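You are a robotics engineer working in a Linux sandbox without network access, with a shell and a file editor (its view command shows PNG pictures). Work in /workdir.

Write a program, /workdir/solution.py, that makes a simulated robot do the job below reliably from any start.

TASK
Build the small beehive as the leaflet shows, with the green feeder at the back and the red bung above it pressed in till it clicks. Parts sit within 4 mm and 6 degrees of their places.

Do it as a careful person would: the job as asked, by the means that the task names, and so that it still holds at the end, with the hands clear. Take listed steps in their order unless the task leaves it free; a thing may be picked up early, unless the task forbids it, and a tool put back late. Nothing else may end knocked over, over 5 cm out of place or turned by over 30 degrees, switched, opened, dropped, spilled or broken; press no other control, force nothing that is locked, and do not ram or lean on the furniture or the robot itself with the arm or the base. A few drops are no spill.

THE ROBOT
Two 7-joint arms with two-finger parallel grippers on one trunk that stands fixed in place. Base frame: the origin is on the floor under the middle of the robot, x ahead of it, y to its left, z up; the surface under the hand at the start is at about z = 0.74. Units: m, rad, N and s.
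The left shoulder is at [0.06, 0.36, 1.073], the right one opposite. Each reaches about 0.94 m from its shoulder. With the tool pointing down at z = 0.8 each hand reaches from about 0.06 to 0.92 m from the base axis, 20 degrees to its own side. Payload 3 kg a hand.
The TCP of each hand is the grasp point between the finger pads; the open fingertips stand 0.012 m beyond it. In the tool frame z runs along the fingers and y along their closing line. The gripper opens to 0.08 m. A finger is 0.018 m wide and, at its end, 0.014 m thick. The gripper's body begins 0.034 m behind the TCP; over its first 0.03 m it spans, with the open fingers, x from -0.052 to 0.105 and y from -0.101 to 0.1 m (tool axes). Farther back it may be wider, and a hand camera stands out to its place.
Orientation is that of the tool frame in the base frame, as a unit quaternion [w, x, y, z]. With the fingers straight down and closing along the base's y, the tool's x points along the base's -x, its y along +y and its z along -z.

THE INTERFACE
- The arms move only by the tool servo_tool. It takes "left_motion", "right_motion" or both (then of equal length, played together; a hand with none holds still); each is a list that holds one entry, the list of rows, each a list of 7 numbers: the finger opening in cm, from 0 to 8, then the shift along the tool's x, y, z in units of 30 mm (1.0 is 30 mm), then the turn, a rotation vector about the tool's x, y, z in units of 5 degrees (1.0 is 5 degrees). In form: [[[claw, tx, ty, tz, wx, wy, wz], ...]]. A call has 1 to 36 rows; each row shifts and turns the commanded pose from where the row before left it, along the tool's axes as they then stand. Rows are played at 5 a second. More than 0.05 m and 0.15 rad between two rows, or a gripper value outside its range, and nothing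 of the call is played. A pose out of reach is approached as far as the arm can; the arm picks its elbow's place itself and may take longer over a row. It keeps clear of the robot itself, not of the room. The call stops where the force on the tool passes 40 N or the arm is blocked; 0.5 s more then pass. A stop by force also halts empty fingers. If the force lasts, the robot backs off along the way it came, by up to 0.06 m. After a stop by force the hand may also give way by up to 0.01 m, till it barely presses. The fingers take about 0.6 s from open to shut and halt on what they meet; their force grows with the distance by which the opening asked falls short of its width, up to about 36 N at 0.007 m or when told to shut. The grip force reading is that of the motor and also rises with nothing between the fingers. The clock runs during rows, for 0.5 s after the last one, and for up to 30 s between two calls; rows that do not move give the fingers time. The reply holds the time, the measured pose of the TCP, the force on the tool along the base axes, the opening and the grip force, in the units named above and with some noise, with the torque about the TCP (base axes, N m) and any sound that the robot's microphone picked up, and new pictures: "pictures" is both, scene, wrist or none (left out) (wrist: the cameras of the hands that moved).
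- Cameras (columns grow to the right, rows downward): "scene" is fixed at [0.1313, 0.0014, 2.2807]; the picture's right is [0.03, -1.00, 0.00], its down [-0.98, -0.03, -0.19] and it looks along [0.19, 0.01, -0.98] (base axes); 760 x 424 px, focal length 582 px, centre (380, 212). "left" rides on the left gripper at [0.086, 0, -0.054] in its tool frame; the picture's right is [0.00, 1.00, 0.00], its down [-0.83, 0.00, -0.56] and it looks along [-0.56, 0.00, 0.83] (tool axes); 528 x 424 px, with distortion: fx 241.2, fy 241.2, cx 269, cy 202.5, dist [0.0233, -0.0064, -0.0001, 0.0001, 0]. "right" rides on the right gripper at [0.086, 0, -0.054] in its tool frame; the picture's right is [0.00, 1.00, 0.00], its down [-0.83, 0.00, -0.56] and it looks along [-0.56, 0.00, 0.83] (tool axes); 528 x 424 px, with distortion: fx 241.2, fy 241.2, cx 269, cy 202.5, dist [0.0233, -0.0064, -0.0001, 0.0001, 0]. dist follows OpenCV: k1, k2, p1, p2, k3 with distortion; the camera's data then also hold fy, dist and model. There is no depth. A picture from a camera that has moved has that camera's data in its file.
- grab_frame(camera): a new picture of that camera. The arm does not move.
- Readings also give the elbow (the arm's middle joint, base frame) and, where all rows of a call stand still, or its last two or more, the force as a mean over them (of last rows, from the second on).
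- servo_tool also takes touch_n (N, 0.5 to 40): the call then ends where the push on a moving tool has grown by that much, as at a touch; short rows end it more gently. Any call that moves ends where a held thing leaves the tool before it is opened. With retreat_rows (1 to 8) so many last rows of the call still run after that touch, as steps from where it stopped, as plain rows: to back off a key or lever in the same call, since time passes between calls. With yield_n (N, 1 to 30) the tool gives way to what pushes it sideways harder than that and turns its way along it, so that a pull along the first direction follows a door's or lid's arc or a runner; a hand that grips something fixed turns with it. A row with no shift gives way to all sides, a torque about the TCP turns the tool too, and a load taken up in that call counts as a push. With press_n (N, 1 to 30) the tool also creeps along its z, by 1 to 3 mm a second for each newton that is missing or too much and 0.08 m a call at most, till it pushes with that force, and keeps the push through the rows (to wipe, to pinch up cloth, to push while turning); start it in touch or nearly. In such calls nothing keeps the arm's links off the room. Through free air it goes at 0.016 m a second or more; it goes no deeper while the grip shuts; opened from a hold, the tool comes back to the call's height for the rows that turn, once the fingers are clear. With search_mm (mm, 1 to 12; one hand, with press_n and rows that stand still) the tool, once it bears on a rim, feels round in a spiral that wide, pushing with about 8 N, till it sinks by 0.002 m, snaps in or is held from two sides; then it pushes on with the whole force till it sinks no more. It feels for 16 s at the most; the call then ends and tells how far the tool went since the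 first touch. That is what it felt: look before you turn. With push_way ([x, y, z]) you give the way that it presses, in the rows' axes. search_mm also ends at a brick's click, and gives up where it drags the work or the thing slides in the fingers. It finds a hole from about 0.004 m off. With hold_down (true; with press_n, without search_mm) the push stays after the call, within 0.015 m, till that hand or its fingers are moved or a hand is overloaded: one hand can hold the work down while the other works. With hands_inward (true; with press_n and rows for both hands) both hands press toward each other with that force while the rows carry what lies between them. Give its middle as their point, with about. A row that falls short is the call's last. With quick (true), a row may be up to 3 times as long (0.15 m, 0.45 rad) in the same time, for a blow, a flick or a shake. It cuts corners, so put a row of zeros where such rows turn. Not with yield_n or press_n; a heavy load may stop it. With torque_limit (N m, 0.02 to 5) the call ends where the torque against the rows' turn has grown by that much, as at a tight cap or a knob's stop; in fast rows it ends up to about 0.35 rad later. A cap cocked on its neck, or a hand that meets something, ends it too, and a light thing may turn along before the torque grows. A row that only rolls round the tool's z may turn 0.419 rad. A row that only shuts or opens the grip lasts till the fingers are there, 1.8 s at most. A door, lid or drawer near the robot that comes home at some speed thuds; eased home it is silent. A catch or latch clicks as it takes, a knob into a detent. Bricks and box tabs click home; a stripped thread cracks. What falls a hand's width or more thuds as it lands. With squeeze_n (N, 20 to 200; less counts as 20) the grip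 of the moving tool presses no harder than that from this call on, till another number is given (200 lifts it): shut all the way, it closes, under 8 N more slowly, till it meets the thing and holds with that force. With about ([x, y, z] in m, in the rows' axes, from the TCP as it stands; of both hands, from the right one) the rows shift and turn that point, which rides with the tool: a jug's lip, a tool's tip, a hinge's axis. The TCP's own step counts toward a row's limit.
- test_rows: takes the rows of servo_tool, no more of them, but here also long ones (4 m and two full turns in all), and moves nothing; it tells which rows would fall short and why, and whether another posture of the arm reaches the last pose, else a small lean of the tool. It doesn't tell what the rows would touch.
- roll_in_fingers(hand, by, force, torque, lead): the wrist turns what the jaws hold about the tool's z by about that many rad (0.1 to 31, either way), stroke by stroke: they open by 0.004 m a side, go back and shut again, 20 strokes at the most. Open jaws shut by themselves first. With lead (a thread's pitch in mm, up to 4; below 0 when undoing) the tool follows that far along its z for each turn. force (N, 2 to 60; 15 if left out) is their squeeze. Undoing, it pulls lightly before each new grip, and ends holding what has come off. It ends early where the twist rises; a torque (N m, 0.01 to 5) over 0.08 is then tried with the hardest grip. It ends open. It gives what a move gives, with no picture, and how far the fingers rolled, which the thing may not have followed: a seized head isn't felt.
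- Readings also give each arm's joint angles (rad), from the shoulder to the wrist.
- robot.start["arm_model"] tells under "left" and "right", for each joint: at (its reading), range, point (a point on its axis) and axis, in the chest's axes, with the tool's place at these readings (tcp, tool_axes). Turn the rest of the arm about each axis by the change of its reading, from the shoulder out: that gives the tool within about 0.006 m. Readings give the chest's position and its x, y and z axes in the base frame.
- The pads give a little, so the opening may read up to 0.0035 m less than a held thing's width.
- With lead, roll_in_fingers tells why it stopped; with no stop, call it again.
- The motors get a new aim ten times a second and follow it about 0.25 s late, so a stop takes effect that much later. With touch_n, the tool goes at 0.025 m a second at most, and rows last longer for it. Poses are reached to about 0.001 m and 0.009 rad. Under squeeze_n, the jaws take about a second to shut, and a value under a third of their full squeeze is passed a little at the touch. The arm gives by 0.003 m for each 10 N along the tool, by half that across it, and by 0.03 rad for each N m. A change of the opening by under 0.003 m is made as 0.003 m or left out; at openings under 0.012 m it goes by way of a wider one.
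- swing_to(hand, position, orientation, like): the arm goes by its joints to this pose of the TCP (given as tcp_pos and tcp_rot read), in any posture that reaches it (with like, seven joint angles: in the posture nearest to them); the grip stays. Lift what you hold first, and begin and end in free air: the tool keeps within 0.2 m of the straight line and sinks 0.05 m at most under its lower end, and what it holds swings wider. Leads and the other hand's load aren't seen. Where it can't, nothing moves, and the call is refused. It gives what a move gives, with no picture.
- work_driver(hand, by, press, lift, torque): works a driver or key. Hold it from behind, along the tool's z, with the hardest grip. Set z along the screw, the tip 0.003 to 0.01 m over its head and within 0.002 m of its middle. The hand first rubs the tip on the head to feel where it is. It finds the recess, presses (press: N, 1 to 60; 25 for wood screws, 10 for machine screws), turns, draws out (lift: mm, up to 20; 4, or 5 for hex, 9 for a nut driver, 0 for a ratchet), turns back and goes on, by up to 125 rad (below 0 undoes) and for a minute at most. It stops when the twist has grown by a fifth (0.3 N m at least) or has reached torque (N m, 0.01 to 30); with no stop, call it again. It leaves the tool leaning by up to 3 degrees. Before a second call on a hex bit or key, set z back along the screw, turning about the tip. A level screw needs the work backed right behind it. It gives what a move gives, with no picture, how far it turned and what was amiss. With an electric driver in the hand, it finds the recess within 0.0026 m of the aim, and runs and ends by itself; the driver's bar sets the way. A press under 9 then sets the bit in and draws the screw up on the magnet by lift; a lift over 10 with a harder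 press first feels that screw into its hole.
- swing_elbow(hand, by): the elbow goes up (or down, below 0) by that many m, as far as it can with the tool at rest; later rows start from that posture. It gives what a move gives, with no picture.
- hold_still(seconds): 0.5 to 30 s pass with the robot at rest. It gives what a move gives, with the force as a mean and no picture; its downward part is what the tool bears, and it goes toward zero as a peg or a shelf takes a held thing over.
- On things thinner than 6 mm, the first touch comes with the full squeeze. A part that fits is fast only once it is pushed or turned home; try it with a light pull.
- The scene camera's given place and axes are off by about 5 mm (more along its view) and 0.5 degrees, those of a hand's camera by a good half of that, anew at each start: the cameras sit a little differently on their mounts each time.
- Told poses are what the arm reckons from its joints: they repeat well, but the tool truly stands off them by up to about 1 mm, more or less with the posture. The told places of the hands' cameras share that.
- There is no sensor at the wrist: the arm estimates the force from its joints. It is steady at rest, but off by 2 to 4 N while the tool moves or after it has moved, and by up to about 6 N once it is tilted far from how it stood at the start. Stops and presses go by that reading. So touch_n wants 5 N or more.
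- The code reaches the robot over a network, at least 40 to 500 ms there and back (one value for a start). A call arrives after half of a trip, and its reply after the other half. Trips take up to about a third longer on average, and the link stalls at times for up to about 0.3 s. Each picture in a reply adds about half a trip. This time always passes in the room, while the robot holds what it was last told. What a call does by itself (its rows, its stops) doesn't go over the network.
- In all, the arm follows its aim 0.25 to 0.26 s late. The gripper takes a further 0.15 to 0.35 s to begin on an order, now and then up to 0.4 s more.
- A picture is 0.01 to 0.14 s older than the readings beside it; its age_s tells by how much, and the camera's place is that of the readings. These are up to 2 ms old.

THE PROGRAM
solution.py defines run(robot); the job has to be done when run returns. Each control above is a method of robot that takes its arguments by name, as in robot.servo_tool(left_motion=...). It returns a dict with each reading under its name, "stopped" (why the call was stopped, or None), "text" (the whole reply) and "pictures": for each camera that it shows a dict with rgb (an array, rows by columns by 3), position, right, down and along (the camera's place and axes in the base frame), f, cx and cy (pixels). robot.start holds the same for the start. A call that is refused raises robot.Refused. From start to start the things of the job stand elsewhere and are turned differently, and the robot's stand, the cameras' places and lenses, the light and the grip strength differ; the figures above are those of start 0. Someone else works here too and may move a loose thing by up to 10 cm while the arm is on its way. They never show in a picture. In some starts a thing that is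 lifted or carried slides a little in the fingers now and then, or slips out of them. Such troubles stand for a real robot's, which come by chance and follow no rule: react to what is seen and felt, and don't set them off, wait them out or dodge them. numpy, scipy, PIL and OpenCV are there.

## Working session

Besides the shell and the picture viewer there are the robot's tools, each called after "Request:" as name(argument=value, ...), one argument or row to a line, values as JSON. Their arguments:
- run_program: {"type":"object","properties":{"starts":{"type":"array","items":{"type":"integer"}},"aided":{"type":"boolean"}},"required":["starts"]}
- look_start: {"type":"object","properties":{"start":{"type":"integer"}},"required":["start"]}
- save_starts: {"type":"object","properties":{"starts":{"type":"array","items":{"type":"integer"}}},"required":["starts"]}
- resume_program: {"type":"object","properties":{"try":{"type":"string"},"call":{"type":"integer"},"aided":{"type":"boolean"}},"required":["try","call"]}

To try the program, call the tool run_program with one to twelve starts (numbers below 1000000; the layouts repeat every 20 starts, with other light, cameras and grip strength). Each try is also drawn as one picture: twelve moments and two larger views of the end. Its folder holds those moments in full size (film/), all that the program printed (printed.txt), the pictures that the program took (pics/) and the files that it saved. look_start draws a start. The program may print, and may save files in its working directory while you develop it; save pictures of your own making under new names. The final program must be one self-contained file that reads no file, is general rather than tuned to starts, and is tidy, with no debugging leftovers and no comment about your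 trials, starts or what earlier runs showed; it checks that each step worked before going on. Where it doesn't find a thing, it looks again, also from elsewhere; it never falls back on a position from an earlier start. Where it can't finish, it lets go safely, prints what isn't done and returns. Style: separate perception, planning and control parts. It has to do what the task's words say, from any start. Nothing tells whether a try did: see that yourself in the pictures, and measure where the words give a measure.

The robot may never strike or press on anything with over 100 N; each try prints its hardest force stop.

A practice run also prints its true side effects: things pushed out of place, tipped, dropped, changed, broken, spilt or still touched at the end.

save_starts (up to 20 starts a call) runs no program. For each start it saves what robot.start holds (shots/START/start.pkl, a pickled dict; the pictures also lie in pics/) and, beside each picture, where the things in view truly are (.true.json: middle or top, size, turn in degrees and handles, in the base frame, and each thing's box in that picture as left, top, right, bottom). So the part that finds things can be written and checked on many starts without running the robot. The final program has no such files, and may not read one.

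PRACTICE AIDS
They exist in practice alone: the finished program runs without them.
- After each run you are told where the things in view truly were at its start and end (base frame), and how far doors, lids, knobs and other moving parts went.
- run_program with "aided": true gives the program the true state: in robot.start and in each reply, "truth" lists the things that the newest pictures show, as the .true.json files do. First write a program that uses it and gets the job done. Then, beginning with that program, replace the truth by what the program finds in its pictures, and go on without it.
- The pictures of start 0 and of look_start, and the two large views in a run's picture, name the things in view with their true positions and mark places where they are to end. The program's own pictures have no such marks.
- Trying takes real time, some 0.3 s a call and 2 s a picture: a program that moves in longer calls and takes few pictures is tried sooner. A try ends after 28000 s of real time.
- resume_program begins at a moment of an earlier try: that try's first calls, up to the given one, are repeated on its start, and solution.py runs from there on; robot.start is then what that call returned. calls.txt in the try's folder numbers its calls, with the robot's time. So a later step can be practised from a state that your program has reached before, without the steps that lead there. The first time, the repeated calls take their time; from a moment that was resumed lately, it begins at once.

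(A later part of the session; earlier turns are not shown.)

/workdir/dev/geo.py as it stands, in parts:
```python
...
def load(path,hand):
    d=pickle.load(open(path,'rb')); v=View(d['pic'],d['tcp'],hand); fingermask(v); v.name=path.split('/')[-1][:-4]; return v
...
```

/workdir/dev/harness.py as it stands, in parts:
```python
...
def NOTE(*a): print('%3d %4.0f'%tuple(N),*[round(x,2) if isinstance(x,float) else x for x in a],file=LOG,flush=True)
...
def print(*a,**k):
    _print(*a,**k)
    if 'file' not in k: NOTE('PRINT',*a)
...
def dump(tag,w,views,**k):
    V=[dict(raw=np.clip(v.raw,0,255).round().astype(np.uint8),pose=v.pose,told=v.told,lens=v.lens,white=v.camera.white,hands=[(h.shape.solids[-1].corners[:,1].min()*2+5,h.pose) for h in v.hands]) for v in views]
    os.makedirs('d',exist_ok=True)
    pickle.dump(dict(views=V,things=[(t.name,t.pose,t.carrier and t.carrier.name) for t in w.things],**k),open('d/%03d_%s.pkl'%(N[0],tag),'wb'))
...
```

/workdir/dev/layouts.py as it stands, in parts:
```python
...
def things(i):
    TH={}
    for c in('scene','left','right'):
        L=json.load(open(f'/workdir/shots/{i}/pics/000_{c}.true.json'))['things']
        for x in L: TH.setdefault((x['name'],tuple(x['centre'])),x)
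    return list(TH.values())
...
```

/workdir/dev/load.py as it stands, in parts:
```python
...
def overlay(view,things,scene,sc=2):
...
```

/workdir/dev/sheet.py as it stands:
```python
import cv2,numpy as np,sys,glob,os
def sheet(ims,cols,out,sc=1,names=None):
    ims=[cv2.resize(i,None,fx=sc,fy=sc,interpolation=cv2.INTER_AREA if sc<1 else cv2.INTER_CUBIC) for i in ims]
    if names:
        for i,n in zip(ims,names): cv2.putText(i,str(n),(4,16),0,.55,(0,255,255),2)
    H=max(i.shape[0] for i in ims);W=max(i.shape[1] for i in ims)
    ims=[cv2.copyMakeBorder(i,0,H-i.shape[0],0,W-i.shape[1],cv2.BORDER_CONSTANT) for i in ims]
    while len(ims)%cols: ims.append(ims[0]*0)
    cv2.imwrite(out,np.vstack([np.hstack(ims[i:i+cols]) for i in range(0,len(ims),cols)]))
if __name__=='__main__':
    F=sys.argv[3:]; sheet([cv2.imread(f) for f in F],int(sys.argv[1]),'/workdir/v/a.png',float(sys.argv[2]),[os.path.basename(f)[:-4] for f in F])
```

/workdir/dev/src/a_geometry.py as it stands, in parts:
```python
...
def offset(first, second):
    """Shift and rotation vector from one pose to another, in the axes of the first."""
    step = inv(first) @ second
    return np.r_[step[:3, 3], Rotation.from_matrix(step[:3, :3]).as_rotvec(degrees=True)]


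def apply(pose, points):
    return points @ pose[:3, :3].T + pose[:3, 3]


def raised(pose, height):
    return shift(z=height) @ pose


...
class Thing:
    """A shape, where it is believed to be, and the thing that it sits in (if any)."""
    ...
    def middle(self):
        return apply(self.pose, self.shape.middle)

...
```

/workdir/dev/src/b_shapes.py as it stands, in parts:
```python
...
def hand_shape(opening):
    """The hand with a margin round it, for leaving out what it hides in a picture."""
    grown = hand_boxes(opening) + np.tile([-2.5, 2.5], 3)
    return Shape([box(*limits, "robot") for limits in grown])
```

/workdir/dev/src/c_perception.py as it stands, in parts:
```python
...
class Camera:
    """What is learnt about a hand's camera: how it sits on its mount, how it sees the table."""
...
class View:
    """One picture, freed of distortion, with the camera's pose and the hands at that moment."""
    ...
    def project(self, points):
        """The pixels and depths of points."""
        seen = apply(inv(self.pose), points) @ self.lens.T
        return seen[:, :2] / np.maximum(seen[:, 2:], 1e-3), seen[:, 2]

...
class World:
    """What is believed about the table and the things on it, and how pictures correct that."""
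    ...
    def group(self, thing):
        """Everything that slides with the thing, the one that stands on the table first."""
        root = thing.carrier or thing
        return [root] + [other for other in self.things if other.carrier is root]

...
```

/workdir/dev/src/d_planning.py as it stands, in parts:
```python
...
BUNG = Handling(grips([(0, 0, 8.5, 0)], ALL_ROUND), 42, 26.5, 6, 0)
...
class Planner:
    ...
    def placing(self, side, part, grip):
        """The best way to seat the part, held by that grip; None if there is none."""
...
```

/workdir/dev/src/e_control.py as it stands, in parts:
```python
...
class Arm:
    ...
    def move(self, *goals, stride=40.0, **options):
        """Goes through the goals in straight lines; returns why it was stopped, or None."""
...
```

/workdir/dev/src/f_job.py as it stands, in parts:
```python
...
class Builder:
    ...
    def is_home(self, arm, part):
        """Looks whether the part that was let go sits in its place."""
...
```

```bash
cd /workdir; cat dev/src/d_planning.py
```

```text
# ==========================================================================================
# Planning
# ==========================================================================================

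DOWN = turn(y=180)


def tool_pose(position, heading, pitch=0.0):
    """Fingers down, the camera behind them as seen along the heading; pitch lifts them ahead."""
    return shift(*position) @ turn(z=heading) @ turn(y=-pitch) @ DOWN


def viewpoint(target, distance, heading, pitch):
    """The tool pose at which the hand's camera looks at the target from that far."""
    return tool_pose(target, heading, pitch) @ shift(-86 + 0.56 * distance, 0, 54 - 0.83 * distance)


class Reach:
    """What one arm can reach with its elbow up."""

    def __init__(self, side, start):
        self.sign = 1 if side == "left" else -1
        self.shoulder = 1000 * np.add(start["chest position"], start["arm_model"][side]["point"][0])

    def _split(self, pose):
        """Position, lean from straight down and heading, counted as the last joint gets there."""
        axis = np.cross([0, 0, -1], pose[:3, 2])
        lean = axis / max(norm(axis), 1e-9) * (180 - slant(pose))
        heading = bearing((turn(*-lean) @ pose)[:3, 1]) - 90
        neutral = self._neutral_heading(pose)
        return np.r_[pose[:3, 3], lean, neutral + wrap(heading - neutral)]

    def _neutral_heading(self, pose):
        return bearing(self._flange(pose) - self.shoulder) - 45 * self.sign

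    @staticmethod
    def _flange(pose):
        return pose[:3, 3] - 210 * pose[:3, 2]

    def line(self, start, goal, stride):
        """Poses along the straight way, turning the way round that the last joint allows."""
        first, step = self._split(start), self._split(goal) - self._split(start)
        count = 1 + int(max(norm(step[:3]) / stride, (norm(step[3:6]) + abs(step[6])) / 7.5))
        return [motion(at[:6]) @ turn(z=at[6]) @ DOWN
                for at in first + np.outer(np.arange(1, count + 1) / count, step)]

    def strain(self, pose):
        """0 for a comfortable pose, more near the limits of the elbow or last joint, inf beyond."""
        outward = self._flange(pose) - self.shoulder
        across = outward - pose[:3, 2] * (outward @ pose[:3, 2])
        stretch = norm(outward - 88 * across / norm(across))
        twist = abs(self._split(pose)[6] - self._neutral_heading(pose))
        return (squeeze(stretch - 228, 30) + squeeze(704 - stretch, 30) + squeeze(150 - twist, 30)
                + twist / 500 + max(0, -self.sign * pose[1, 3]) / 200)

    def column_strain(self, pose, height):
        """The worst strain on the way straight up from the pose."""
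        return max(self.strain(raised(pose, rise)) for rise in np.linspace(0, height, 4))


def squeeze(room, comfortable):
    """The cost of having less room than is comfortable."""
    return np.inf if room < 0 else 2 * max(0.0, 1 - room / comfortable)


def grips(spots, headings, pitches=(0, 12, -12, 24, -24)):
    """(cost, tool pose in the part's frame) for spots (x, y, height of the fingertips, cost)."""
    def grip(x, y, tips, heading, pitch):
        angle = np.radians(pitch)
        return tool_pose((x, y, tips + 12 * np.cos(angle) + 9 * abs(np.sin(angle))), heading, pitch)

    return [(cost + abs(pitch) / 20, grip(x, y, tips, heading, pitch))
            for (x, y, tips, cost), heading, pitch in product(spots, headings, pitches)]


# How a part is handled: its grips, the fingers' opening round it and their reading on it, how far
# above its seat it can first touch the hive, and how far it may slide home once let go.
Handling = namedtuple("Handling", "grips opening width entry fall")

ALONG_X, ALONG_Y, ALL_ROUND = (0, 180), (90, -90), range(0, 360, 15)
ENTRANCE = Handling(grips([(x, 0, 2.5, abs(x) / 30) for x in (0, 13, -13, 26, -26, 38, -38, 57, -57)],
                          ALONG_X, (0, 12, -12, 24, -24, -36, -45)), 26, 13.2, 27, 0)
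BODY = Handling(grips([(s * 64.5, 0, z, (z - 83) / 20) for s in SIDES for z in (83, 90)], ALONG_Y)
                + grips([(0, s * 94, z, (z - 70) / 20) for s in SIDES for z in (83, 90)], ALONG_X),
                34, 13.5, 11, 0)
FRAME = Handling(grips([(x, 0, 73, abs(x) / 30) for x in (0, 25, -25)], ALONG_X), 20, 14, 96, 20)
BOARD = Handling(grips([(0, 0, 7.5, 0)], ALONG_Y), 32, 13.5, 8, 0)
CAGE = Handling(grips([(0, 0, 43, 0)], ALL_ROUND), 40, 22.5, 41, 0)
BUNG = Handling(grips([(0, 0, 8.5, 0)], ALL_ROUND), 42, 26.5, 6, 0)
ROOF = Handling(grips([(0, 0, 69, 0)], ALONG_Y), 34, 15.8, 15, 0)
STAND = Handling(grips([(s * 64.5, y, 72, abs(y) / 40) for s in SIDES for y in (0, 87, -87)], ALONG_Y),
                 32, 13.5, 0, 0)


class Part(Thing):
    """A thing that can be handled. If it belongs in the hive, it has a seat in a receiver."""

    def __init__(self, name, shape, pose, handling, receiver=None, seat=None, carrier=None):
        super().__init__(name, shape, pose, carrier)
        self.handling, self.receiver, self.seat = handling, receiver, seat
        self.failed_grips = []

    @property
    def home(self):
        return self.receiver.pose @ self.seat


def cloud_of(things):
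    return np.vstack([apply(thing.pose, thing.shape.cloud) for thing in things])


def clearance(tool, opening, cloud):
    """How far the hand stays from the points; all but the fingers must keep 3 mm more."""
    x0, x1, y0, y1, _, z1 = hand_boxes(opening).T
    x, y, z = (cloud @ tool[:3, :3] - tool[:3, 3] @ tool[:3, :3]).T
    near = (abs(x - 28) < 95) & (abs(y) < 115) & (z < np.where(abs(x) < 20, 23, -20))
    x, y, z = x[near, None], y[near, None], z[near, None]
    gaps = np.maximum(0, [np.maximum(x0 - x, x - x1), np.maximum(y0 - y, y - y1), z - z1])
    return np.min(norm(gaps, axis=0) - 3 * (z1 < -30), initial=11)


def lowest_point(tool, opening):
    boxes = hand_boxes(opening).reshape(-1, 3, 2)
    return tool[2, 3] + (boxes * tool[2, :3, None]).min(axis=2).sum(axis=1).min()


Grasp = namedtuple("Grasp", "cost side number grip")
# A way to seat a held part: in which of its symmetric poses, and how far short of home it is let go.
Placing = namedtuple("Placing", "cost symmetry short")
Slide = namedtuple("Slide", "part grasp way")


class Planner:
    """Chooses arms, grips and ways from what the world model holds."""

    def __init__(self, reaches, world):
        self.reaches, self.world = reaches, world

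    def _cloud_without(self, things):
        return cloud_of([thing for thing in self.world.things if thing not in things])

    def holds(self, part):
        """All ways to take hold of the part where it is, the easiest first."""
        opening, found = part.handling.opening, []
        own, others = cloud_of([part]), self._cloud_without([part])
        for number, (cost, grip) in enumerate(part.handling.grips):
            tool = part.pose @ grip
            if (slant(tool) < 130 or lowest_point(tool, opening) < self.world.table + 1
                    or clearance(tool, opening, own) < 0.5):
                continue
            cost += squeeze(clearance(tool, opening, others) - 1, 9)
            for side, reach in self.reaches.items():
                total = (cost + reach.column_strain(tool, 130)
                         + 2 * part.failed_grips.count((side, number)))
                if total < np.inf:
                    found.append(Grasp(total, side, number, grip))
        return sorted(found, key=lambda grasp: grasp.cost)

    def placing(self, side, part, grip):
        """The best way to seat the part, held by that grip; None if there is none."""
        handling, cloud, found = part.handling, self._cloud_without([part]), []
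        for symmetry in part.shape.symmetries():
            tool = part.home @ symmetry @ grip
            strain = self.reaches[side].column_strain(tool, handling.entry + 40)
            for short in range(handling.fall + 1 if strain < np.inf else 0):
                room = clearance(raised(tool, short), handling.opening, cloud) - 1
                if room >= 0:
                    found.append(Placing(strain + squeeze(room, 9), symmetry, short))
                    break
        return min(found, key=lambda placing: placing.cost, default=None)

    def grasp(self, part):
        """The best arm and grip for both taking the part and seating it; None if there is none."""
        found = (grasp._replace(cost=grasp.cost + placing.cost) for grasp in self.holds(part)
                 if (placing := self.placing(grasp.side, part, grasp.grip)))
        return min(islice(found, 10), key=lambda grasp: grasp.cost, default=None)

    def slides(self, part, goals):
        """For those goals that allow it, a way to slide the part there over the table."""
        holds, cloud = self.holds(part), self._cloud_without(self.world.group(part))
        for goal in goals if holds else ():
            step = offset(part.pose, goal)
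            way = [part.pose @ motion(step * share) for share in np.linspace(0.125, 1, 8)]
            if not all(self._fits(part.shape, pose, cloud) for pose in way):
                continue
            for grasp in holds[:12]:
                if all(clearance(pose @ grasp.grip, part.handling.opening, cloud) >= 1
                       and self.reaches[grasp.side].column_strain(pose @ grasp.grip, 130) < np.inf
                       for pose in way):
                    yield Slide(part, grasp, way)
                    break

    def _fits(self, shape, pose, cloud):
        """Whether the shape would stand on the table there, clear of the points."""
        local = apply(inv(pose), cloud)[:, :2]
        inside = np.all((local > shape.low[:2] - 5) & (local < shape.high[:2] + 5), axis=1)
        return not inside.any() and self.world.on_table(apply(pose, shape.cloud[::7])) > 0.85

    def room_for(self, part):
        """A slide of the part, or else of a neighbour, after which it can be taken; or None."""
        movable = [thing for thing in self.world.things if isinstance(thing, Part)
                   and not thing.carrier and norm(thing.middle - part.middle) < 250]
        for thing in sorted(movable, key=lambda thing: norm(thing.middle - part.middle)):
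            turns = (0, 30, -30, 60, -60) if thing is part else (0,)
            goals = [shift(*distance * turn(z=angle)[:2, 0]) @ about(thing.pose, turn(z=by)) @ thing.pose
                     for distance, by, angle
                     in product((40, 65, 90, 120), turns, range(0, 360, 30))]
            for slide in self.slides(thing, goals):
                group = self.world.group(thing)
                before = [member.pose for member in group]
                self.world.shove(thing, slide.way[-1])
                easy = [grasp for grasp in self.holds(part) if grasp.cost < 3][:4]
                useful = any(self.placing(grasp.side, part, grasp.grip) for grasp in easy
                             if slant(grasp.grip) > 160 and grasp.cost < 2.5)
                for member, pose in zip(group, before):
                    member.pose = pose
                if useful:
                    return slide
        return None

    def viewpoint(self, side, target, distance, pitch, heading):
        """A comfortable pose for looking at the target, as near to that heading as may be."""
        poses = [(abs(by) / 40 + (distance - far) / 30 + abs(lean - pitch) / 15,
                  viewpoint(target, far, heading + by, lean))
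                 for by, far, lean in product(range(-180, 180, 15), (distance, 0.85 * distance),
                                              (pitch, pitch - 15, pitch + 15))]
        return min(poses, key=lambda pose: pose[0] + self.reaches[side].strain(pose[1]))[1]


def kit(table):
    """The loose things in groups, not yet in their places, and the parts in the leaflet's order."""
    rest = shift(z=table)
    floor, stand = Thing("floor", floor_shape(), rest), Part("frame stand", stand_shape(), rest, STAND)
    entrance = Part("entrance block", entrance_shape(), rest, ENTRANCE, floor, shift(0, -94, 28))
    body = Part("body", body_shape(), rest, BODY, floor, shift(z=44))
    frames = [Part("comb frame" if source else "feeder", comb_shape() if source else feeder_shape(),
                   rest @ shift(0, source * SLOT_PITCH, 10.2), FRAME, body,
                   shift(0, slot * SLOT_PITCH, 17.3), carrier=stand)
              for source, slot in ((0, 2), (2, 1), (1, 0), (-1, -1), (-2, -2))]
    board = Part("crown board", board_shape(), rest, BOARD, body, shift(z=105.3))
    bung = Part("bung", bung_shape(), rest, BUNG, board, shift(*FEED_HOLE, -0.4))
    cage = Part("queen cage", cage_shape(), rest, CAGE, board, shift(*CAGE_HOLE, -34.9))
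    roof = Part("roof", roof_shape(), rest, ROOF, body, shift(z=99))
    groups = [[floor], [body], [stand, *frames], [roof], [board], [entrance], [cage], [bung],
              [Thing("cage block", block_shape(), rest)]]
    return groups, [entrance, body, *frames, board, bung, cage, roof]
```

```bash
cd /workdir; cat dev/src/e_control.py dev/src/f_job.py
```

```text
# ==========================================================================================
# Control
# ==========================================================================================

class Trouble(Exception):
    """A step did not work; the message says what was seen or felt."""


class Arm:
    """One arm. It keeps track of the pose it was last told, since rows start from there."""

    ROWS_PER_CALL = 36

    def __init__(self, robot, side):
        self.robot, self.side = robot, side
        self.reading = robot.start
        self.reach = Reach(side, robot.start)
        self.camera = Camera()
        self.aim, self.opening = self.pose, 80.0
        self.heard = ""
        self.held, self.grasp = None, None

    @property
    def pose(self):
        w, x, y, z = self.reading[self.side + "_tcp_rot"]
        pose = shift(*1000 * np.array(self.reading[self.side + "_tcp_pos"]))
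        pose[:3, :3] = Rotation.from_quat([x, y, z, w]).as_matrix()
        return pose

    @property
    def width(self):
        return 1000 * self.reading[self.side + "_gripper_width"]

    @property
    def force(self):
        return np.array(self.reading[self.side + "_contact_force"])

    @property
    def hand(self):
        return Thing("hand", hand_shape(round(self.width)), self.pose)

    @property
    def middle(self):
        """The middle of the hand's casing."""
        return apply(self.pose, np.array([0, 0, -70]))

    def move(self, *goals, stride=40.0, **options):
        """Goes through the goals in straight lines; returns why it was stopped, or None."""
        poses = [self.aim]
        for goal in goals:
            poses += self.reach.line(poses[-1], goal, stride)
        stop = self._play(poses + [poses[-1]], **options)
        drift = offset(self.aim, self.pose)
        self.aim = self.aim @ motion(drift * (1.0 if norm(drift[:3]) > 1.8 else 0.4))
        return stop

    def feel(self, goal, force=9):
        """Goes slowly toward the goal; returns True if it touched something on the way."""
        return bool(self.move(goal, stride=5, touch_n=force))

    def push_down(self, by):
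        """Moves the aim down, however little the hand can follow; returns the force down."""
        self._play([self.aim, *[raised(self.aim, -by)] * 3])
        return self.force[2]

    def grip(self, opening):
        self.opening = opening
        self._play([self.aim] * 2)
        for _ in range(3):
            width = self.width
            self._play([self.aim] * 2)
            if abs(self.width - width) < 1:
                break

    def take(self, part):
        """Notes that the part is between the fingers, which centre it and square it to them."""
        self.held, self.grasp = part, inv(self.pose) @ part.pose

    def _play(self, poses, **options):
        units = np.repeat([30.0, 5.0], 3)
        for first in range(0, len(poses) - 1, self.ROWS_PER_CALL):
            batch = poses[first:first + self.ROWS_PER_CALL + 1]
            rows = [[self.opening / 10, *(offset(a, b) / units).tolist()]
                    for a, b in zip(batch, batch[1:])]
            self.reading = self.robot.servo_tool(
                **{self.side + "_motion": [rows]}, pictures="none", **options)
            self.heard += " ".join(re.findall("heard: .*", self.reading["text"]))
            fell_short = "out of reach" in self.reading["text"]
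            self.aim = self.pose if self.reading["stopped"] or fell_short else batch[-1]
            self._follow_held()
            if fell_short:
                raise Trouble(f"the {self.side} arm could not reach its goal")
            if self.reading["stopped"]:
                return self.reading["stopped"]
        return None

    def _follow_held(self):
        if self.held:
            part = self.held
            part.pose = self.pose @ self.grasp
            if self.width < part.handling.width - 5:
                self.held = None
                raise Trouble(f"the {part.name} slipped out of the fingers")


# ==========================================================================================
# The job
# ==========================================================================================

class Builder:
    """Looks the table over and builds the hive, checking each part before the next."""

    # Targets (x, y toward the arm's own side), distance, heading and pitch of the first looks.
    SURVEY = (((480, 450), 400, 0, -25), ((560, 380), 400, 70, -25), ((780, 280), 420, 0, -5),
              ((500, 200), 380, -90, -15), ((560, 30), 380, -140, -15), ((420, 150), 340, -45, -30))

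    def __init__(self, robot):
        self.robot, self.world = robot, World()
        self.arms = {side: Arm(robot, side) for side in ("left", "right")}
        self.planner = Planner({side: arm.reach for side, arm in self.arms.items()}, self.world)
        self.groups, self.to_do = kit(self.world.table)
        self.floor, self.stand = self.groups[0][0], self.groups[2][0]
        self.stand_shift = np.zeros(3)

    def build(self):
        self.survey()
        while self.to_do:
            self.install(self.to_do[0])
            self.to_do.pop(0)
        self.put_stand_back()

    # ---- Getting about and looking ----

    def other(self, arm):
        return next(other for other in self.arms.values() if other is not arm)

    def go(self, arm, goal):
        """Takes the hand up, across above everything, and down to the goal."""
        other = self.other(arm)
        if min(distance_to_segment(other.middle, arm.middle, goal[:3, 3]),
               distance_to_segment(goal[:3, 3], other.reach.shoulder, other.middle)) < 195:
            if not other.held and norm(other.pose[:3, 3] - self.parking(other)[:3, 3]) > 20:
                self.travel(other, self.parking(other))
        self.travel(arm, goal)

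    def travel(self, arm, goal):
        tops = [thing.heights.max() for thing in self.world.things if thing is not arm.held]
        safe = max(tops, default=self.world.table + 270) + 20

        def above(pose):
            lowest = lowest_point(pose, arm.opening) - 10
            if arm.held:
                lowest = min(lowest, apply(pose @ arm.grasp, arm.held.shape.corners)[:, 2].min())
            return raised(pose, max(0.0, safe - lowest))

        stop = (above(arm.aim)[2, 3] > arm.aim[2, 3] + 5 and arm.move(above(arm.aim), stride=10)
                or arm.move(above(goal))
                or above(goal)[2, 3] > goal[2, 3] and arm.feel(goal))
        if stop:
            raise Trouble(f"the {arm.side} hand met something on its way")

    def parking(self, arm):
        return tool_pose((350, 580 * arm.reach.sign, self.world.table + 340), 0)

    def snap(self, arm):
        picture = self.robot.grab_frame(camera=arm.side)["pictures"][arm.side]
        return View(picture, arm.camera, [each.hand for each in self.arms.values()])

    def watch(self, arm, target):
        """A picture of the target from the side, by the arm that has no work there."""
        if norm(self.other(arm).pose[:2, 3] - target[:2]) < 150:
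            pose = self.planner.viewpoint(arm.side, target, 430, 12, -70 * arm.reach.sign)
            if norm(pose[:3, 3] - arm.pose[:3, 3]) > 25:
                self.travel(arm, pose)
        return self.snap(arm)

    def survey(self):
        views = []
        for round_ in range(3):
            for arm in self.arms.values():
                self.travel(arm, self.parking(arm))
            for arm in self.arms.values():
                sign, own = arm.reach.sign, []
                for (x, y), distance, heading, pitch in self.SURVEY:
                    target = (x, sign * y, self.world.table + 30)
                    self.travel(arm, viewpoint(target, distance + 20 * round_,
                                               sign * (heading - 25 * round_), pitch))
                    own.append(self.snap(arm))
                self.travel(arm, self.parking(arm))
                arm.camera.balance(own)
                views = views[-len(own) * (len(self.arms) - 1):] + own
            unseen = self.world.discover(self.groups, views)
            needed = [thing.name for thing in unseen if isinstance(thing, Part) or thing is self.floor]
            if not needed:
                self.world.things = [thing for thing in self.world.things if thing not in unseen]
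                return
        raise Trouble("could not find: " + ", ".join(needed))

    def find(self, thing, free_arms):
        """Looks for a thing that is not where it was thought to be, from ever more places."""
        target = np.r_[thing.middle[:2], self.world.table + 50]
        arm = min(free_arms, key=lambda arm: norm(arm.reach.shoulder - target))
        views = []
        for heading, radius in ((0, 160), (-80, 160), (60, 300), (-150, 600)):
            self.go(arm, self.planner.viewpoint(arm.side, target, 380, -20, heading * arm.reach.sign))
            views.append(self.snap(arm))
            if self.world.locate(thing, views, radius):
                return
        raise Trouble(f"the {thing.name} is nowhere to be seen")

    # ---- Taking a part ----

    def approach(self, part, choose):
        """Hovers over the part till a close look agrees with the plan that `choose` makes."""
        for _ in range(5):
            grasp = choose()
            arm, planned = self.arms[grasp.side], part.pose
            arm.opening = 80
            self.go(arm, raised(part.pose @ grasp.grip, 125))
            if not self.world.locate(part, [self.snap(arm)], 130):
                self.find(part, self.arms.values())
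            elif norm(offset(planned, part.pose)) < 5:
                return arm, grasp
        raise Trouble(f"the {part.name} was never twice in the same place")

    def seize(self, arm, part, grasp):
        handling, tool = part.handling, part.pose @ grasp.grip
        part.failed_grips.append((grasp.side, grasp.number))
        arm.grip(handling.opening)
        if arm.feel(raised(tool, 22)) or arm.feel(tool):
            raise Trouble(f"the hand met something on its way down to the {part.name}")
        arm.grip(0)
        if abs(arm.width - handling.width) > 2.5:
            raise Trouble(f"the fingers closed to {arm.width:.0f} mm at the {part.name}")
        part.failed_grips.pop()
        arm.held, arm.grasp = part, inv(tool) @ part.pose
        arm.grasp[[0, 2], 3] = (inv(arm.pose) @ part.pose)[[0, 2], 3]

    def let_go(self, arm):
        opening = arm.held.handling.opening
        arm.held = None
        arm.grip(opening)
        arm.move(raised(arm.aim, 40), stride=8)

    def choose_grasp(self, part):
        for _ in range(3):
            if grasp := self.planner.grasp(part):
                return grasp
            self.slide(lambda: self.planner.room_for(part))
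        raise Trouble(f"there is no way to take the {part.name}")

    def slide(self, plan):
        """Slides a thing over the table as `plan` says."""
        def choose():
            nonlocal slide
            if not (slide := plan()):
                raise Trouble("there is no room to move things apart")
            return slide.grasp

        slide = None
        choose()
        part = slide.part
        arm, grasp = self.approach(part, choose)
        start, step = part.pose, offset(slide.way[0], slide.way[-1]) * 8 / 7
        self.seize(arm, part, grasp)
        arm.held = None
        arm.feel(start @ motion(step) @ inv(arm.grasp), force=20)
        self.world.shove(part, arm.pose @ arm.grasp)
        if part is self.stand:
            self.stand_shift += part.pose[:3, 3] - start[:3, 3]
        arm.held = part
        self.let_go(arm)

    def put_stand_back(self):
        if norm(self.stand_shift) > 15:
            self.slide(lambda: next(self.planner.slides(
                self.stand, [shift(*-share * self.stand_shift) @ self.stand.pose
                             for share in (1.0, 0.85, 0.7, 0.5)]), None))

    # ---- Seating a part ----

    def check_held(self, arm, part):
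        """Measures the held part and the hive with both cameras."""
        views = [self.snap(arm), self.watch(self.other(arm), part.pose[:3, 3] * (1, 1, 0) + (0, 0, part.home[2, 3] + 30))]
        shown, hive_shown = self.world.measure_held(part, arm.pose, part.receiver, views)
        if hive_shown < World.FOUND:
            if not self.world.locate(self.floor, views[1:], 130):
                raise Trouble("the hive is not where it was")
            shown, hive_shown = self.world.measure_held(part, arm.pose, part.receiver, views)
        if shown < 0.4:
            raise Trouble(f"the {part.name} is not seen in the fingers")
        arm.grasp = inv(arm.pose) @ part.pose

    def seat(self, arm, part):
        """Lowers the held part into its seat, again and a little aside if it hangs up."""
        entry = part.handling.entry
        for aside in ((0, 0), (0, 0), (0.8, 0), (-0.8, 0), (0, 0.8), (0, -0.8), (1.6, 0), (-1.6, 0)):
            for _ in range(4):
                placing = self.planner.placing(arm.side, part, inv(arm.grasp))
                if not placing:
                    raise Trouble(f"the {part.name} cannot be seated as it is held")
                hover = raised(part.home @ placing.symmetry @ inv(arm.grasp), entry + 16)
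                if norm(hover[:2, 3] - arm.pose[:2, 3]) > 15:
                    self.go(arm, hover)
                else:
                    arm.feel(hover)
                self.check_held(arm, part)
                if norm(offset(raised(part.home @ placing.symmetry, entry + 16), part.pose)) < 8:
                    break
            tool = part.home @ shift(*aside) @ placing.symmetry @ inv(arm.grasp)
            if not arm.feel(raised(tool, entry + 4), force=7):
                arm.feel(raised(tool, placing.short or -1.0), force=7)
            self.check_held(arm, part)
            miss = offset(part.home @ placing.symmetry, part.pose)
            NOTE("seat", part.name, miss, placing.short)
            if miss[2] < placing.short + (6.5 if part.handling is BUNG else 2) and norm(miss[3:5]) < 3:
                return placing
            arm.move(raised(arm.aim, entry + 16 - miss[2]), stride=8)
        raise Trouble(f"the {part.name} would not go into its seat")

    def press(self, arm):
        """Presses down in small steps till the click and a little more, then eases off."""
        arm.heard, rest, steps = "", arm.force[2], 0
        while steps < 20 and not arm.reading["stopped"] or not steps:
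            steps += 1
            if arm.push_down(1.5) - rest > (24 if arm.heard else 34):
                break
        NOTE("press", arm.force, arm.heard, steps)
        while steps and arm.force[2] - rest > 4:
            steps -= 1
            arm.push_down(-2.0)
        arm.aim = arm.pose
        return bool(arm.heard)

    def is_home(self, arm, part):
        """Looks whether the part that was let go sits in its place."""
        arm.opening = 80
        self.go(arm, raised(arm.aim, 80))
        views = [self.snap(arm), self.watch(self.other(arm), part.middle)]
        shown = self.world.measure_seated(part, part.receiver, views)
        miss = offset(part.home, part.pose)
        NOTE("home", part.name, miss, shown)
        return shown > 0.4 and norm(miss[:3]) < 2.8 and norm(miss[3:]) < 3.5

    def install(self, part):
        for _ in range(5):
            try:
                arm, grasp = self.approach(part, lambda: self.choose_grasp(part))
                self.seize(arm, part, grasp)
                part.carrier = None
                if arm.feel(raised(arm.aim, 25), force=20):
                    raise Trouble(f"the {part.name} caught on something")
                placing = self.seat(arm, part)
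                if part.handling is BUNG and not self.press(arm):
                    raise Trouble("the bung did not click")
                self.let_go(arm)
                part.pose, part.carrier = part.home, self.floor
                if self.is_home(arm, part):
                    return
                raise Trouble(f"the {part.name} does not sit in its place")
            except Trouble as trouble:
                print(f"Trouble: {trouble}.")
                raise
        raise Trouble(f"gave up on the {part.name}")

    def withdraw(self):
        for arm in self.arms.values():
            self.travel(arm, self.parking(arm))


def run(robot):
    builder = Builder(robot)
    try:
        builder.build()
    except Trouble as trouble:
        print(f"Stopped: {trouble}. Not done: {', '.join(part.name for part in builder.to_do)}.")
    builder.withdraw()
```

Request:
run_program(
  starts=[0],
  aided=true,
)

```text
start 0: the program ran to its end; ended at 293 s after 140 calls; force stops 0; side effects: none; picture: runs/013_start0/film.png
truly, at the start (base frame, m): hive floor middle [0.643, 0.139, 0.767], turned 83.0 degrees; entrance block middle [0.482, 0.519, 0.748], turned -113.0 degrees; hive body middle [0.636, 0.357, 0.796], turned -86.0 degrees; comb frame middle [0.404, 0.339, 0.793], turned 5.0 degrees; comb frame middle [0.407, 0.305, 0.793], turned 5.0 degrees; comb frame middle [0.413, 0.237, 0.793], turned 5.0 degrees; comb frame middle [0.416, 0.204, 0.793], turned 5.0 degrees; frame feeder middle [0.41, 0.271, 0.793], turned 5.0 degrees; crown board middle [0.329, 0.014, 0.751], turned -178.0 degrees; queen cage middle [0.329, -0.127, 0.767], turned 173.0 degrees; hive roof middle [0.555, -0.089, 0.782], turned -74.0 degrees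; feed bung middle [0.335, -0.319, 0.75], turned -135.0 degrees; frame stand middle [0.41, 0.271, 0.789], turned 5.0 degrees; cage block middle [0.42, -0.275, 0.755], turned -90.0 degrees
truly, at the end (base frame, m): hive floor middle [0.643, 0.139, 0.767], turned 83.0 degrees; entrance block middle [0.72, 0.13, 0.776], turned -97.0 degrees; hive body middle [0.625, 0.14, 0.84], turned -97.0 degrees; comb frame middle [0.592, 0.145, 0.844], turned -97.0 degrees; comb frame middle [0.407, 0.304, 0.793], turned 5.0 degrees; comb frame middle [0.413, 0.237, 0.793], turned 5.0 degrees; comb frame middle [0.416, 0.203, 0.793], turned 5.0 degrees; frame feeder middle [0.558, 0.147, 0.844], turned -97.0 degrees; crown board middle [0.329, 0.014, 0.751], turned -178.0 degrees; queen cage middle [0.329, -0.127, 0.767], turned 173.0 degrees; hive roof middle [0.555, -0.089, 0.782], turned -74.0 degrees; feed bung middle [0.335, -0.319, 0.75], turned -135.0 degrees; frame stand middle [0.41, 0.271, 0.789], turned 5.0 degrees
Trouble: the comb frame does not sit in its place.
Stopped: the comb frame does not sit in its place. Not done: comb frame, comb frame, comb frame, comb frame, crown board, bung, queen cage, roof.
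```

```bash
cd /workdir; cat runs/013_start0/log.txt; ls runs/013_start0 runs/013_start0/d; cat dev/load.py
```

```text
 33   68 discover [] 739.33 [array([-1.6,  0.4, -1.3, -0.2, -0.1, -0. ]), array([ 1. ,  1.6, -1.6,  0. ,  0. , -0. ])] 17s table [ 275. -510.] [960. 710.]
 33   68 plan entrance block ('left', 1.9, array([ 0. ,  0. , 14.5]), 0) 0.2s
 36   91 locate entrance block True 0.89 [483.2 519.  747.1] 66.3 0.2s
 49  120 held entrance block [63.7 63.8] inhand [-0.2  0.1 -0.2 -0.3 -0.   0. ] obs [-0.5  0.4 -0.  -0.1 -0.1 -0. ] 1.5s
 53  126 held entrance block [73.4 60.9] inhand [0.2 0.1 0.5 0.1 1.3 0.2] obs [-0.6  0.3 -0.4 -0.1 -0.1 -0.1] 0.2s
 53  126 seat entrance block [ 0.9 -0.8 -0.3  0.3 -1.3 -0.3] 0
 60  134 home entrance block [ 0.6 -0.2  1.6  0.4 -0.9 -0.1] 0.87
 60  134 plan body ('left', 0.2, array([64.5,  0. , 95. ]), 0) 0.1s
 62  139 locate body True 0.59 [637.1 357.  795.9] 93.6 1.9s
 75  164 held body [72.7 63.9] inhand [-0.   0.1 -0.6 -0.3  0.2 -0.1] obs [-0.8  0.9  0.7 -0.  -0.1 -0.1] 0.3s
 79  168 held body [73.8 39.9] inhand [ 0.  -0.1 -0.1 -0.1 -0.  -0. ] obs [-0.7  1.   0.4 -0.1 -0.1  0. ] 0.3s
 79  168 locate floor True 0.61 [644.2 138.6 766.9] 82.8 3.0s
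 79  168 held body [76.8 39.3] inhand [ 0.  -0.1 -0.1 -0.1 -0.1 -0. ] obs [-0.7  1.2  0.5 -0.  -0.1 -0. ] 0.6s
 79  168 seat body [-0.6  0.6  0.7  0.1  0.1 -0. ] 0
 87  180 home body [-1.   0.3  0.3  0.1  0.2  0. ] 0.72
 87  180 plan feeder ('left', 3.8, array([ 0.,  0., 85.]), 0) 0.1s
 89  183 locate feeder True 0.68 [411.  270.8 792.8] 4.8 2.2s
102  210 held feeder [56.9 65.8] inhand [ 1.3  0.6 -0.1 -1.1 -0.4 -0.2] obs [-0.9  0.4  0.1 -0.1 -0.1 -0.1] 3.9s
106  220 held feeder [64.2 53.2] inhand [ 0.5 -0.2 -0.4  0.   0.7  0.1] obs [-0.4  0.8 -0.  -0.1 -0.1  0. ] 3.4s
106  220 seat feeder [-0.4  0.6 16.7 -0.2  0.6 -0.1] 17
112  230 home feeder [-0.  -0.4  0.4 -0.3 -0.1 -0.2] 0.84
112  230 plan comb frame ('left', 3.8, array([ 0.,  0., 85.]), 0) 0.1s
114  235 locate comb frame True 0.71 [405.1 339.1 792.9] 4.8 1.9s
127  261 held comb frame [47.9 70.1] inhand [-0.8  0.2 -0.4  0.6 -0.7  0.2] obs [-0.7  0.2  0.4 -0.1 -0.2 -0.1] 4.5s
131  272 held comb frame [69.7 58.1] inhand [-0.7  0.1  1.   0.   1.9 -0.2] obs [-0.4  0.8  0.   0.  -0.1 -0.1] 4.4s
131  272 seat comb frame [-2.4  0.  -1.  -0.2  1.9  0.2] 0
138  284 home comb frame [ 2.5  1.   1.5  0.7 -0.8  0.1] 0.8
138  284 PRINT Trouble: the comb frame does not sit in its place.
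138  284 PRINT Stopped: the comb frame does not sit in its place. Not done: comb frame, comb frame, comb frame, comb frame, crown board, bung, queen cage, roof.
140  293 END real 251
runs/013_start0:
calls.txt
d
film
film.png
hist.pkl
log.txt
pics
printed.txt
solution.py

runs/013_start0/d:
036_loc.pkl
049_held.pkl
053_held.pkl
060_seated.pkl
062_loc.pkl
075_held.pkl
079_held.pkl
079_loc.pkl
087_seated.pkl
089_loc.pkl
102_held.pkl
106_held.pkl
112_seated.pkl
114_loc.pkl
127_held.pkl
131_held.pkl
138_seated.pkl
import sys,pickle,glob,time,os
sys.path.insert(0,'/workdir/dev')
_files=sorted(glob.glob('/workdir/dev/src/*.py'))
for _f in _files: exec(compile(open(_f).read(),_f,'exec'))
from sheet import sheet
np.set_printoptions(precision=2,suppress=True,linewidth=170)
def overlay(view,things,scene,sc=2):
    im=np.clip(255*(np.clip(view.raw[...,::-1]/view.camera.white.max()*.8,0,1))**0.8,0,255).astype(np.uint8); im=cv2.resize(im,None,fx=sc,fy=sc,interpolation=cv2.INTER_CUBIC)
    for t in things:
        l=outline(view,t,scene)
        if not len(l.points): continue
        px,d=view.project(apply(t.pose,l.points)); m=norm(find_edges(l,3)-px,axis=1); ok=m<np.maximum(1,.6*241/d)
        for p,o in zip(px,ok): cv2.circle(im,tuple(((p+.5)*sc-.5).round().astype(int)),1,(0,255,0) if o else (255,0,255),-1)
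    return im
```

View /workdir/runs/013_start0/film.png

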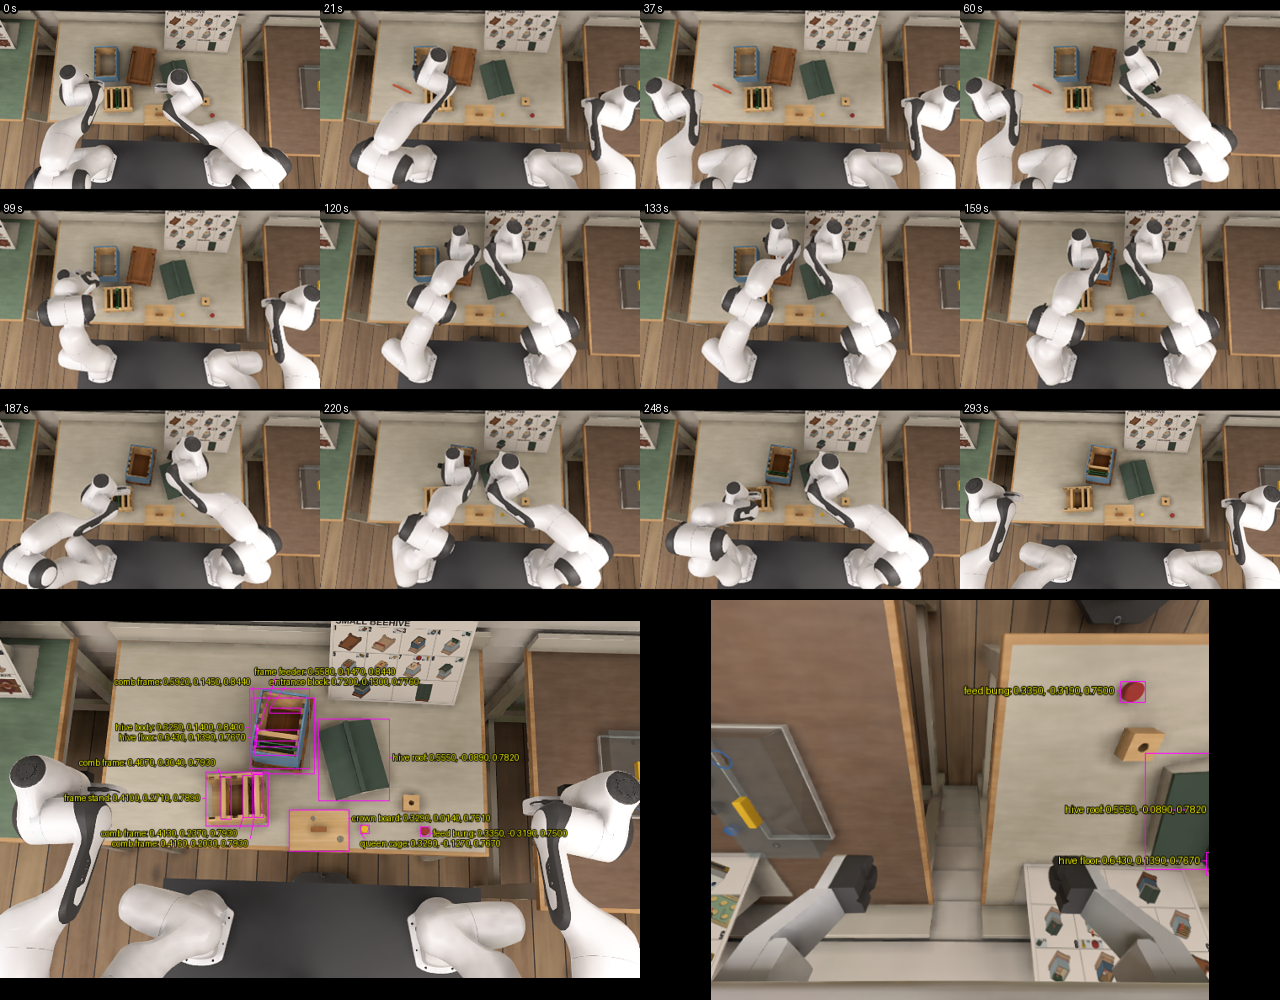

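```bash
cd /workdir; cat dev/sheet.py; cat > dev/dump.py <<'EOF'
"""rebuild the world of a perception dump; usage: dump.py out cols scale files..."""
exec(open('/workdir/dev/load.py').read())
def rebuild(path):
    d=pickle.load(open(path,'rb')); w=World()
    groups,todo=kit(740.); allt=[t for g in groups for t in g]
    names=[t[0] for t in d['things']]
    pool=list(allt); w.things=[]
    for n,p,c in d['things']:
        t=next(t for t in pool if t.name==n); pool.remove(t); t.pose=p; w.things.append(t)
    for t,(n,p,c) in zip(w.things,d['things']): t.carrier=c and next(x for x in w.things if x.name==c)
    V=[]
    for v in d['views']:
        o=View.__new__(View); o.camera=Camera(); o.camera.white=v['white']; o.raw=v['raw'].astype(np.float32); o.pose=v['pose']; o.told=v['told']; o.lens=v['lens']; o.size=o.raw.shape[1::-1]; o._likeness={}
        o.hands=[Thing('hand',hand_shape(round(abs(a)-29*2 if 0 else handw(a))),p) for a,p in v['hands']]
        V.append(o)
    return w,V,w.things[d['i']],d
def handw(a):  # a = 2*min y of last solid + 5
    return a
if __name__=='__main__':
    ims=[]
    for f in sys.argv[2:]:
        w,V,t,d=rebuild(f)
        for v in V:
            im=overlay(v,list({*w.group(t),t,*(w.group(t.receiver) if getattr(t,'receiver',None) and 'loc' not in f else [])}),w.things)
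            px,_=v.project(t.middle[None]); c=np.clip(px[0]*2,(320,260),(1056-320,848-260)).astype(int)
            im=im[c[1]-260:c[1]+260,c[0]-320:c[0]+320].copy(); cv2.putText(im,os.path.basename(f),(5,20),0,.6,(0,255,255),2); ims.append(im)
    n=int(sys.argv[1])
    while len(ims)%n: ims.append(ims[0]*0)
    cv2.imwrite('/workdir/v/a.png',np.vstack([np.hstack(ims[i:i+n]) for i in range(0,len(ims),n)]))
EOF
python dev/dump.py 2 runs/013_start0/d/{127_held,131_held,138_seated}.pkl
```

```text
import cv2,numpy as np,sys,glob,os
def sheet(ims,cols,out,sc=1,names=None):
    ims=[cv2.resize(i,None,fx=sc,fy=sc,interpolation=cv2.INTER_AREA if sc<1 else cv2.INTER_CUBIC) for i in ims]
    if names:
        for i,n in zip(ims,names): cv2.putText(i,str(n),(4,16),0,.55,(0,255,255),2)
    H=max(i.shape[0] for i in ims);W=max(i.shape[1] for i in ims)
    ims=[cv2.copyMakeBorder(i,0,H-i.shape[0],0,W-i.shape[1],cv2.BORDER_CONSTANT) for i in ims]
    while len(ims)%cols: ims.append(ims[0]*0)
    cv2.imwrite(out,np.vstack([np.hstack(ims[i:i+cols]) for i in range(0,len(ims),cols)]))
if __name__=='__main__':
    F=sys.argv[3:]; sheet([cv2.imread(f) for f in F],int(sys.argv[1]),'/workdir/v/a.png',float(sys.argv[2]),[os.path.basename(f)[:-4] for f in F])
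```

View /workdir/v/a.png

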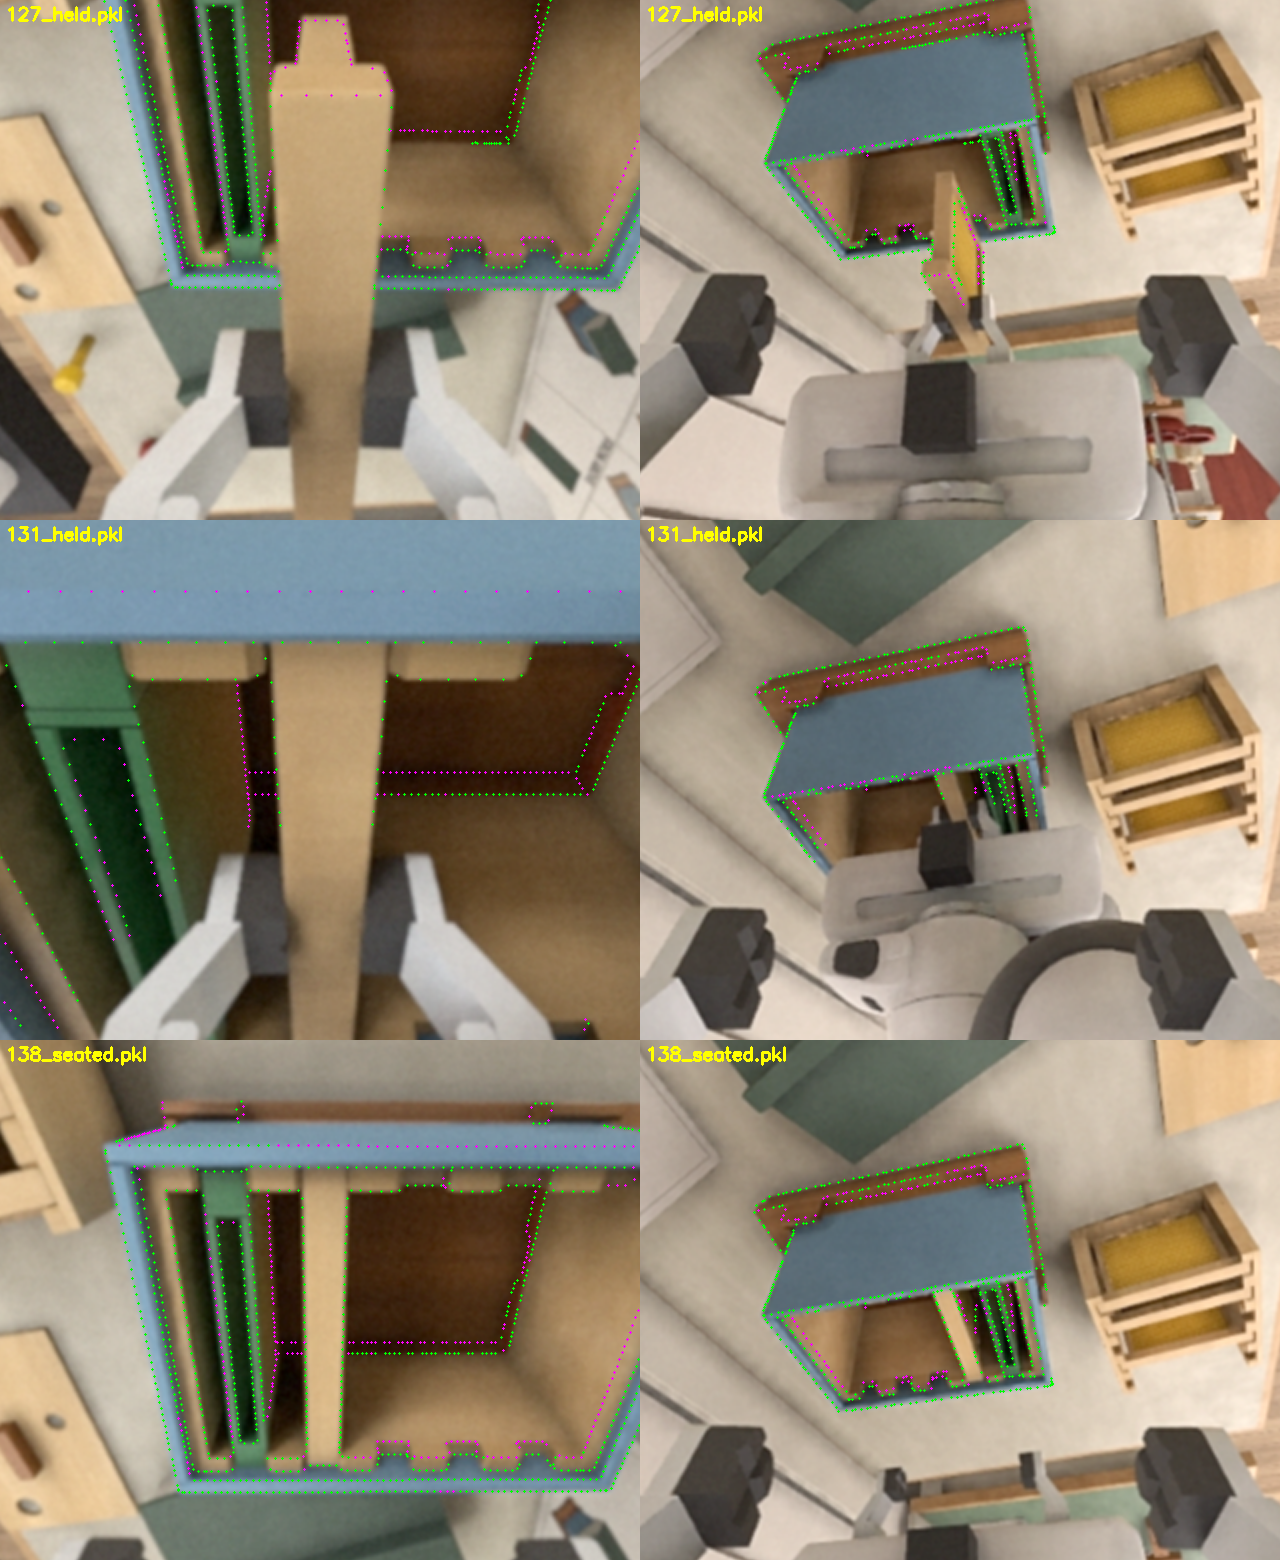

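```bash
cd /workdir; python - <<'EOF'
import re
p='dev/src/f_job.py'; s=open(p).read()
s=s.replace('''            miss = offset(part.home @ placing.symmetry, part.pose)
            NOTE("seat", part.name, miss, placing.short)
            if miss[2] < placing.short + (6.5 if part.handling is BUNG else 2) and norm(miss[3:5]) < 3:
                return placing
            arm.move(raised(arm.aim, entry + 16 - miss[2]), stride=8)''','''            aside, proud = part.miss()
            NOTE("seat", part.name, offset(part.home @ placing.symmetry, part.pose), aside, proud, placing.short)
            if proud < placing.short + (7.5 if part.handling is BUNG else 4.5):
                return placing
            arm.move(raised(arm.aim, entry + 16 - proud), stride=8)''')
s=s.replace('''        miss = offset(part.home, part.pose)
        NOTE("home", part.name, miss, shown)
        return shown > 0.4 and norm(miss[:3]) < 2.8 and norm(miss[3:]) < 3.5''','''        aside, proud = part.miss()
        NOTE("home", part.name, offset(part.home, part.pose), aside, proud, shown)
        return shown > 0.4 and aside < 3.5 and proud < 4''')
s=s.replace('''                if self.is_home(arm, part):
                    return''','''                if self.is_home(arm, part):
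                    part.pose = part.home
                    return''')
open(p,'w').write(s)
p='dev/src/d_planning.py'; s=open(p).read()
s=s.replace('''        return self.receiver.pose @ self.seat

''','''        return self.receiver.pose @ self.seat

    def miss(self):
        """How far the middle of its top is aside from home, and how far any corner stands proud."""
        top = np.r_[self.shape.middle[:2], self.shape.high[2]]
        aside = norm((apply(self.pose, top) - apply(self.home, top))[:2])
        return aside, np.max(self.heights - apply(self.home, self.shape.corners)[:, 2])

''',1)
open(p,'w').write(s)
EOF
cat > dev/truth.py <<'EOF'
"""summarise true events in aided runs: moves of things not held, and in-hand slides"""
import sys,pickle,numpy as np
from scipy.spatial.transform import Rotation as R
np.set_printoptions(precision=1,suppress=True,linewidth=200)
M={'floor':'hive floor','body':'hive body','feeder':'frame feeder','bung':'feed bung','roof':'hive roof'}
for run in sys.argv[1:]:
    H=pickle.load(open(run+'/hist.pkl','rb')); print(run); last={}; inh={}
    for n,name,r,held in H:
        T=r.get('truth') or []
        hn=[M.get(x,x) for s,x in held]
        for t in T:
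            if t['name']=='comb frame' : continue
            c=np.array(t['centre'])*1000; k=t['name']
            if k in last and k not in hn and not last[k][2] and (np.linalg.norm(c-last[k][0])>3): print('  ',n,k,'moved',c-last[k][0],round(t['yaw']-last[k][1],1),'since',last[k][3])
            last[k]=(c,t['yaw'],k in hn,n)
EOF
```

```text
(no output)
```

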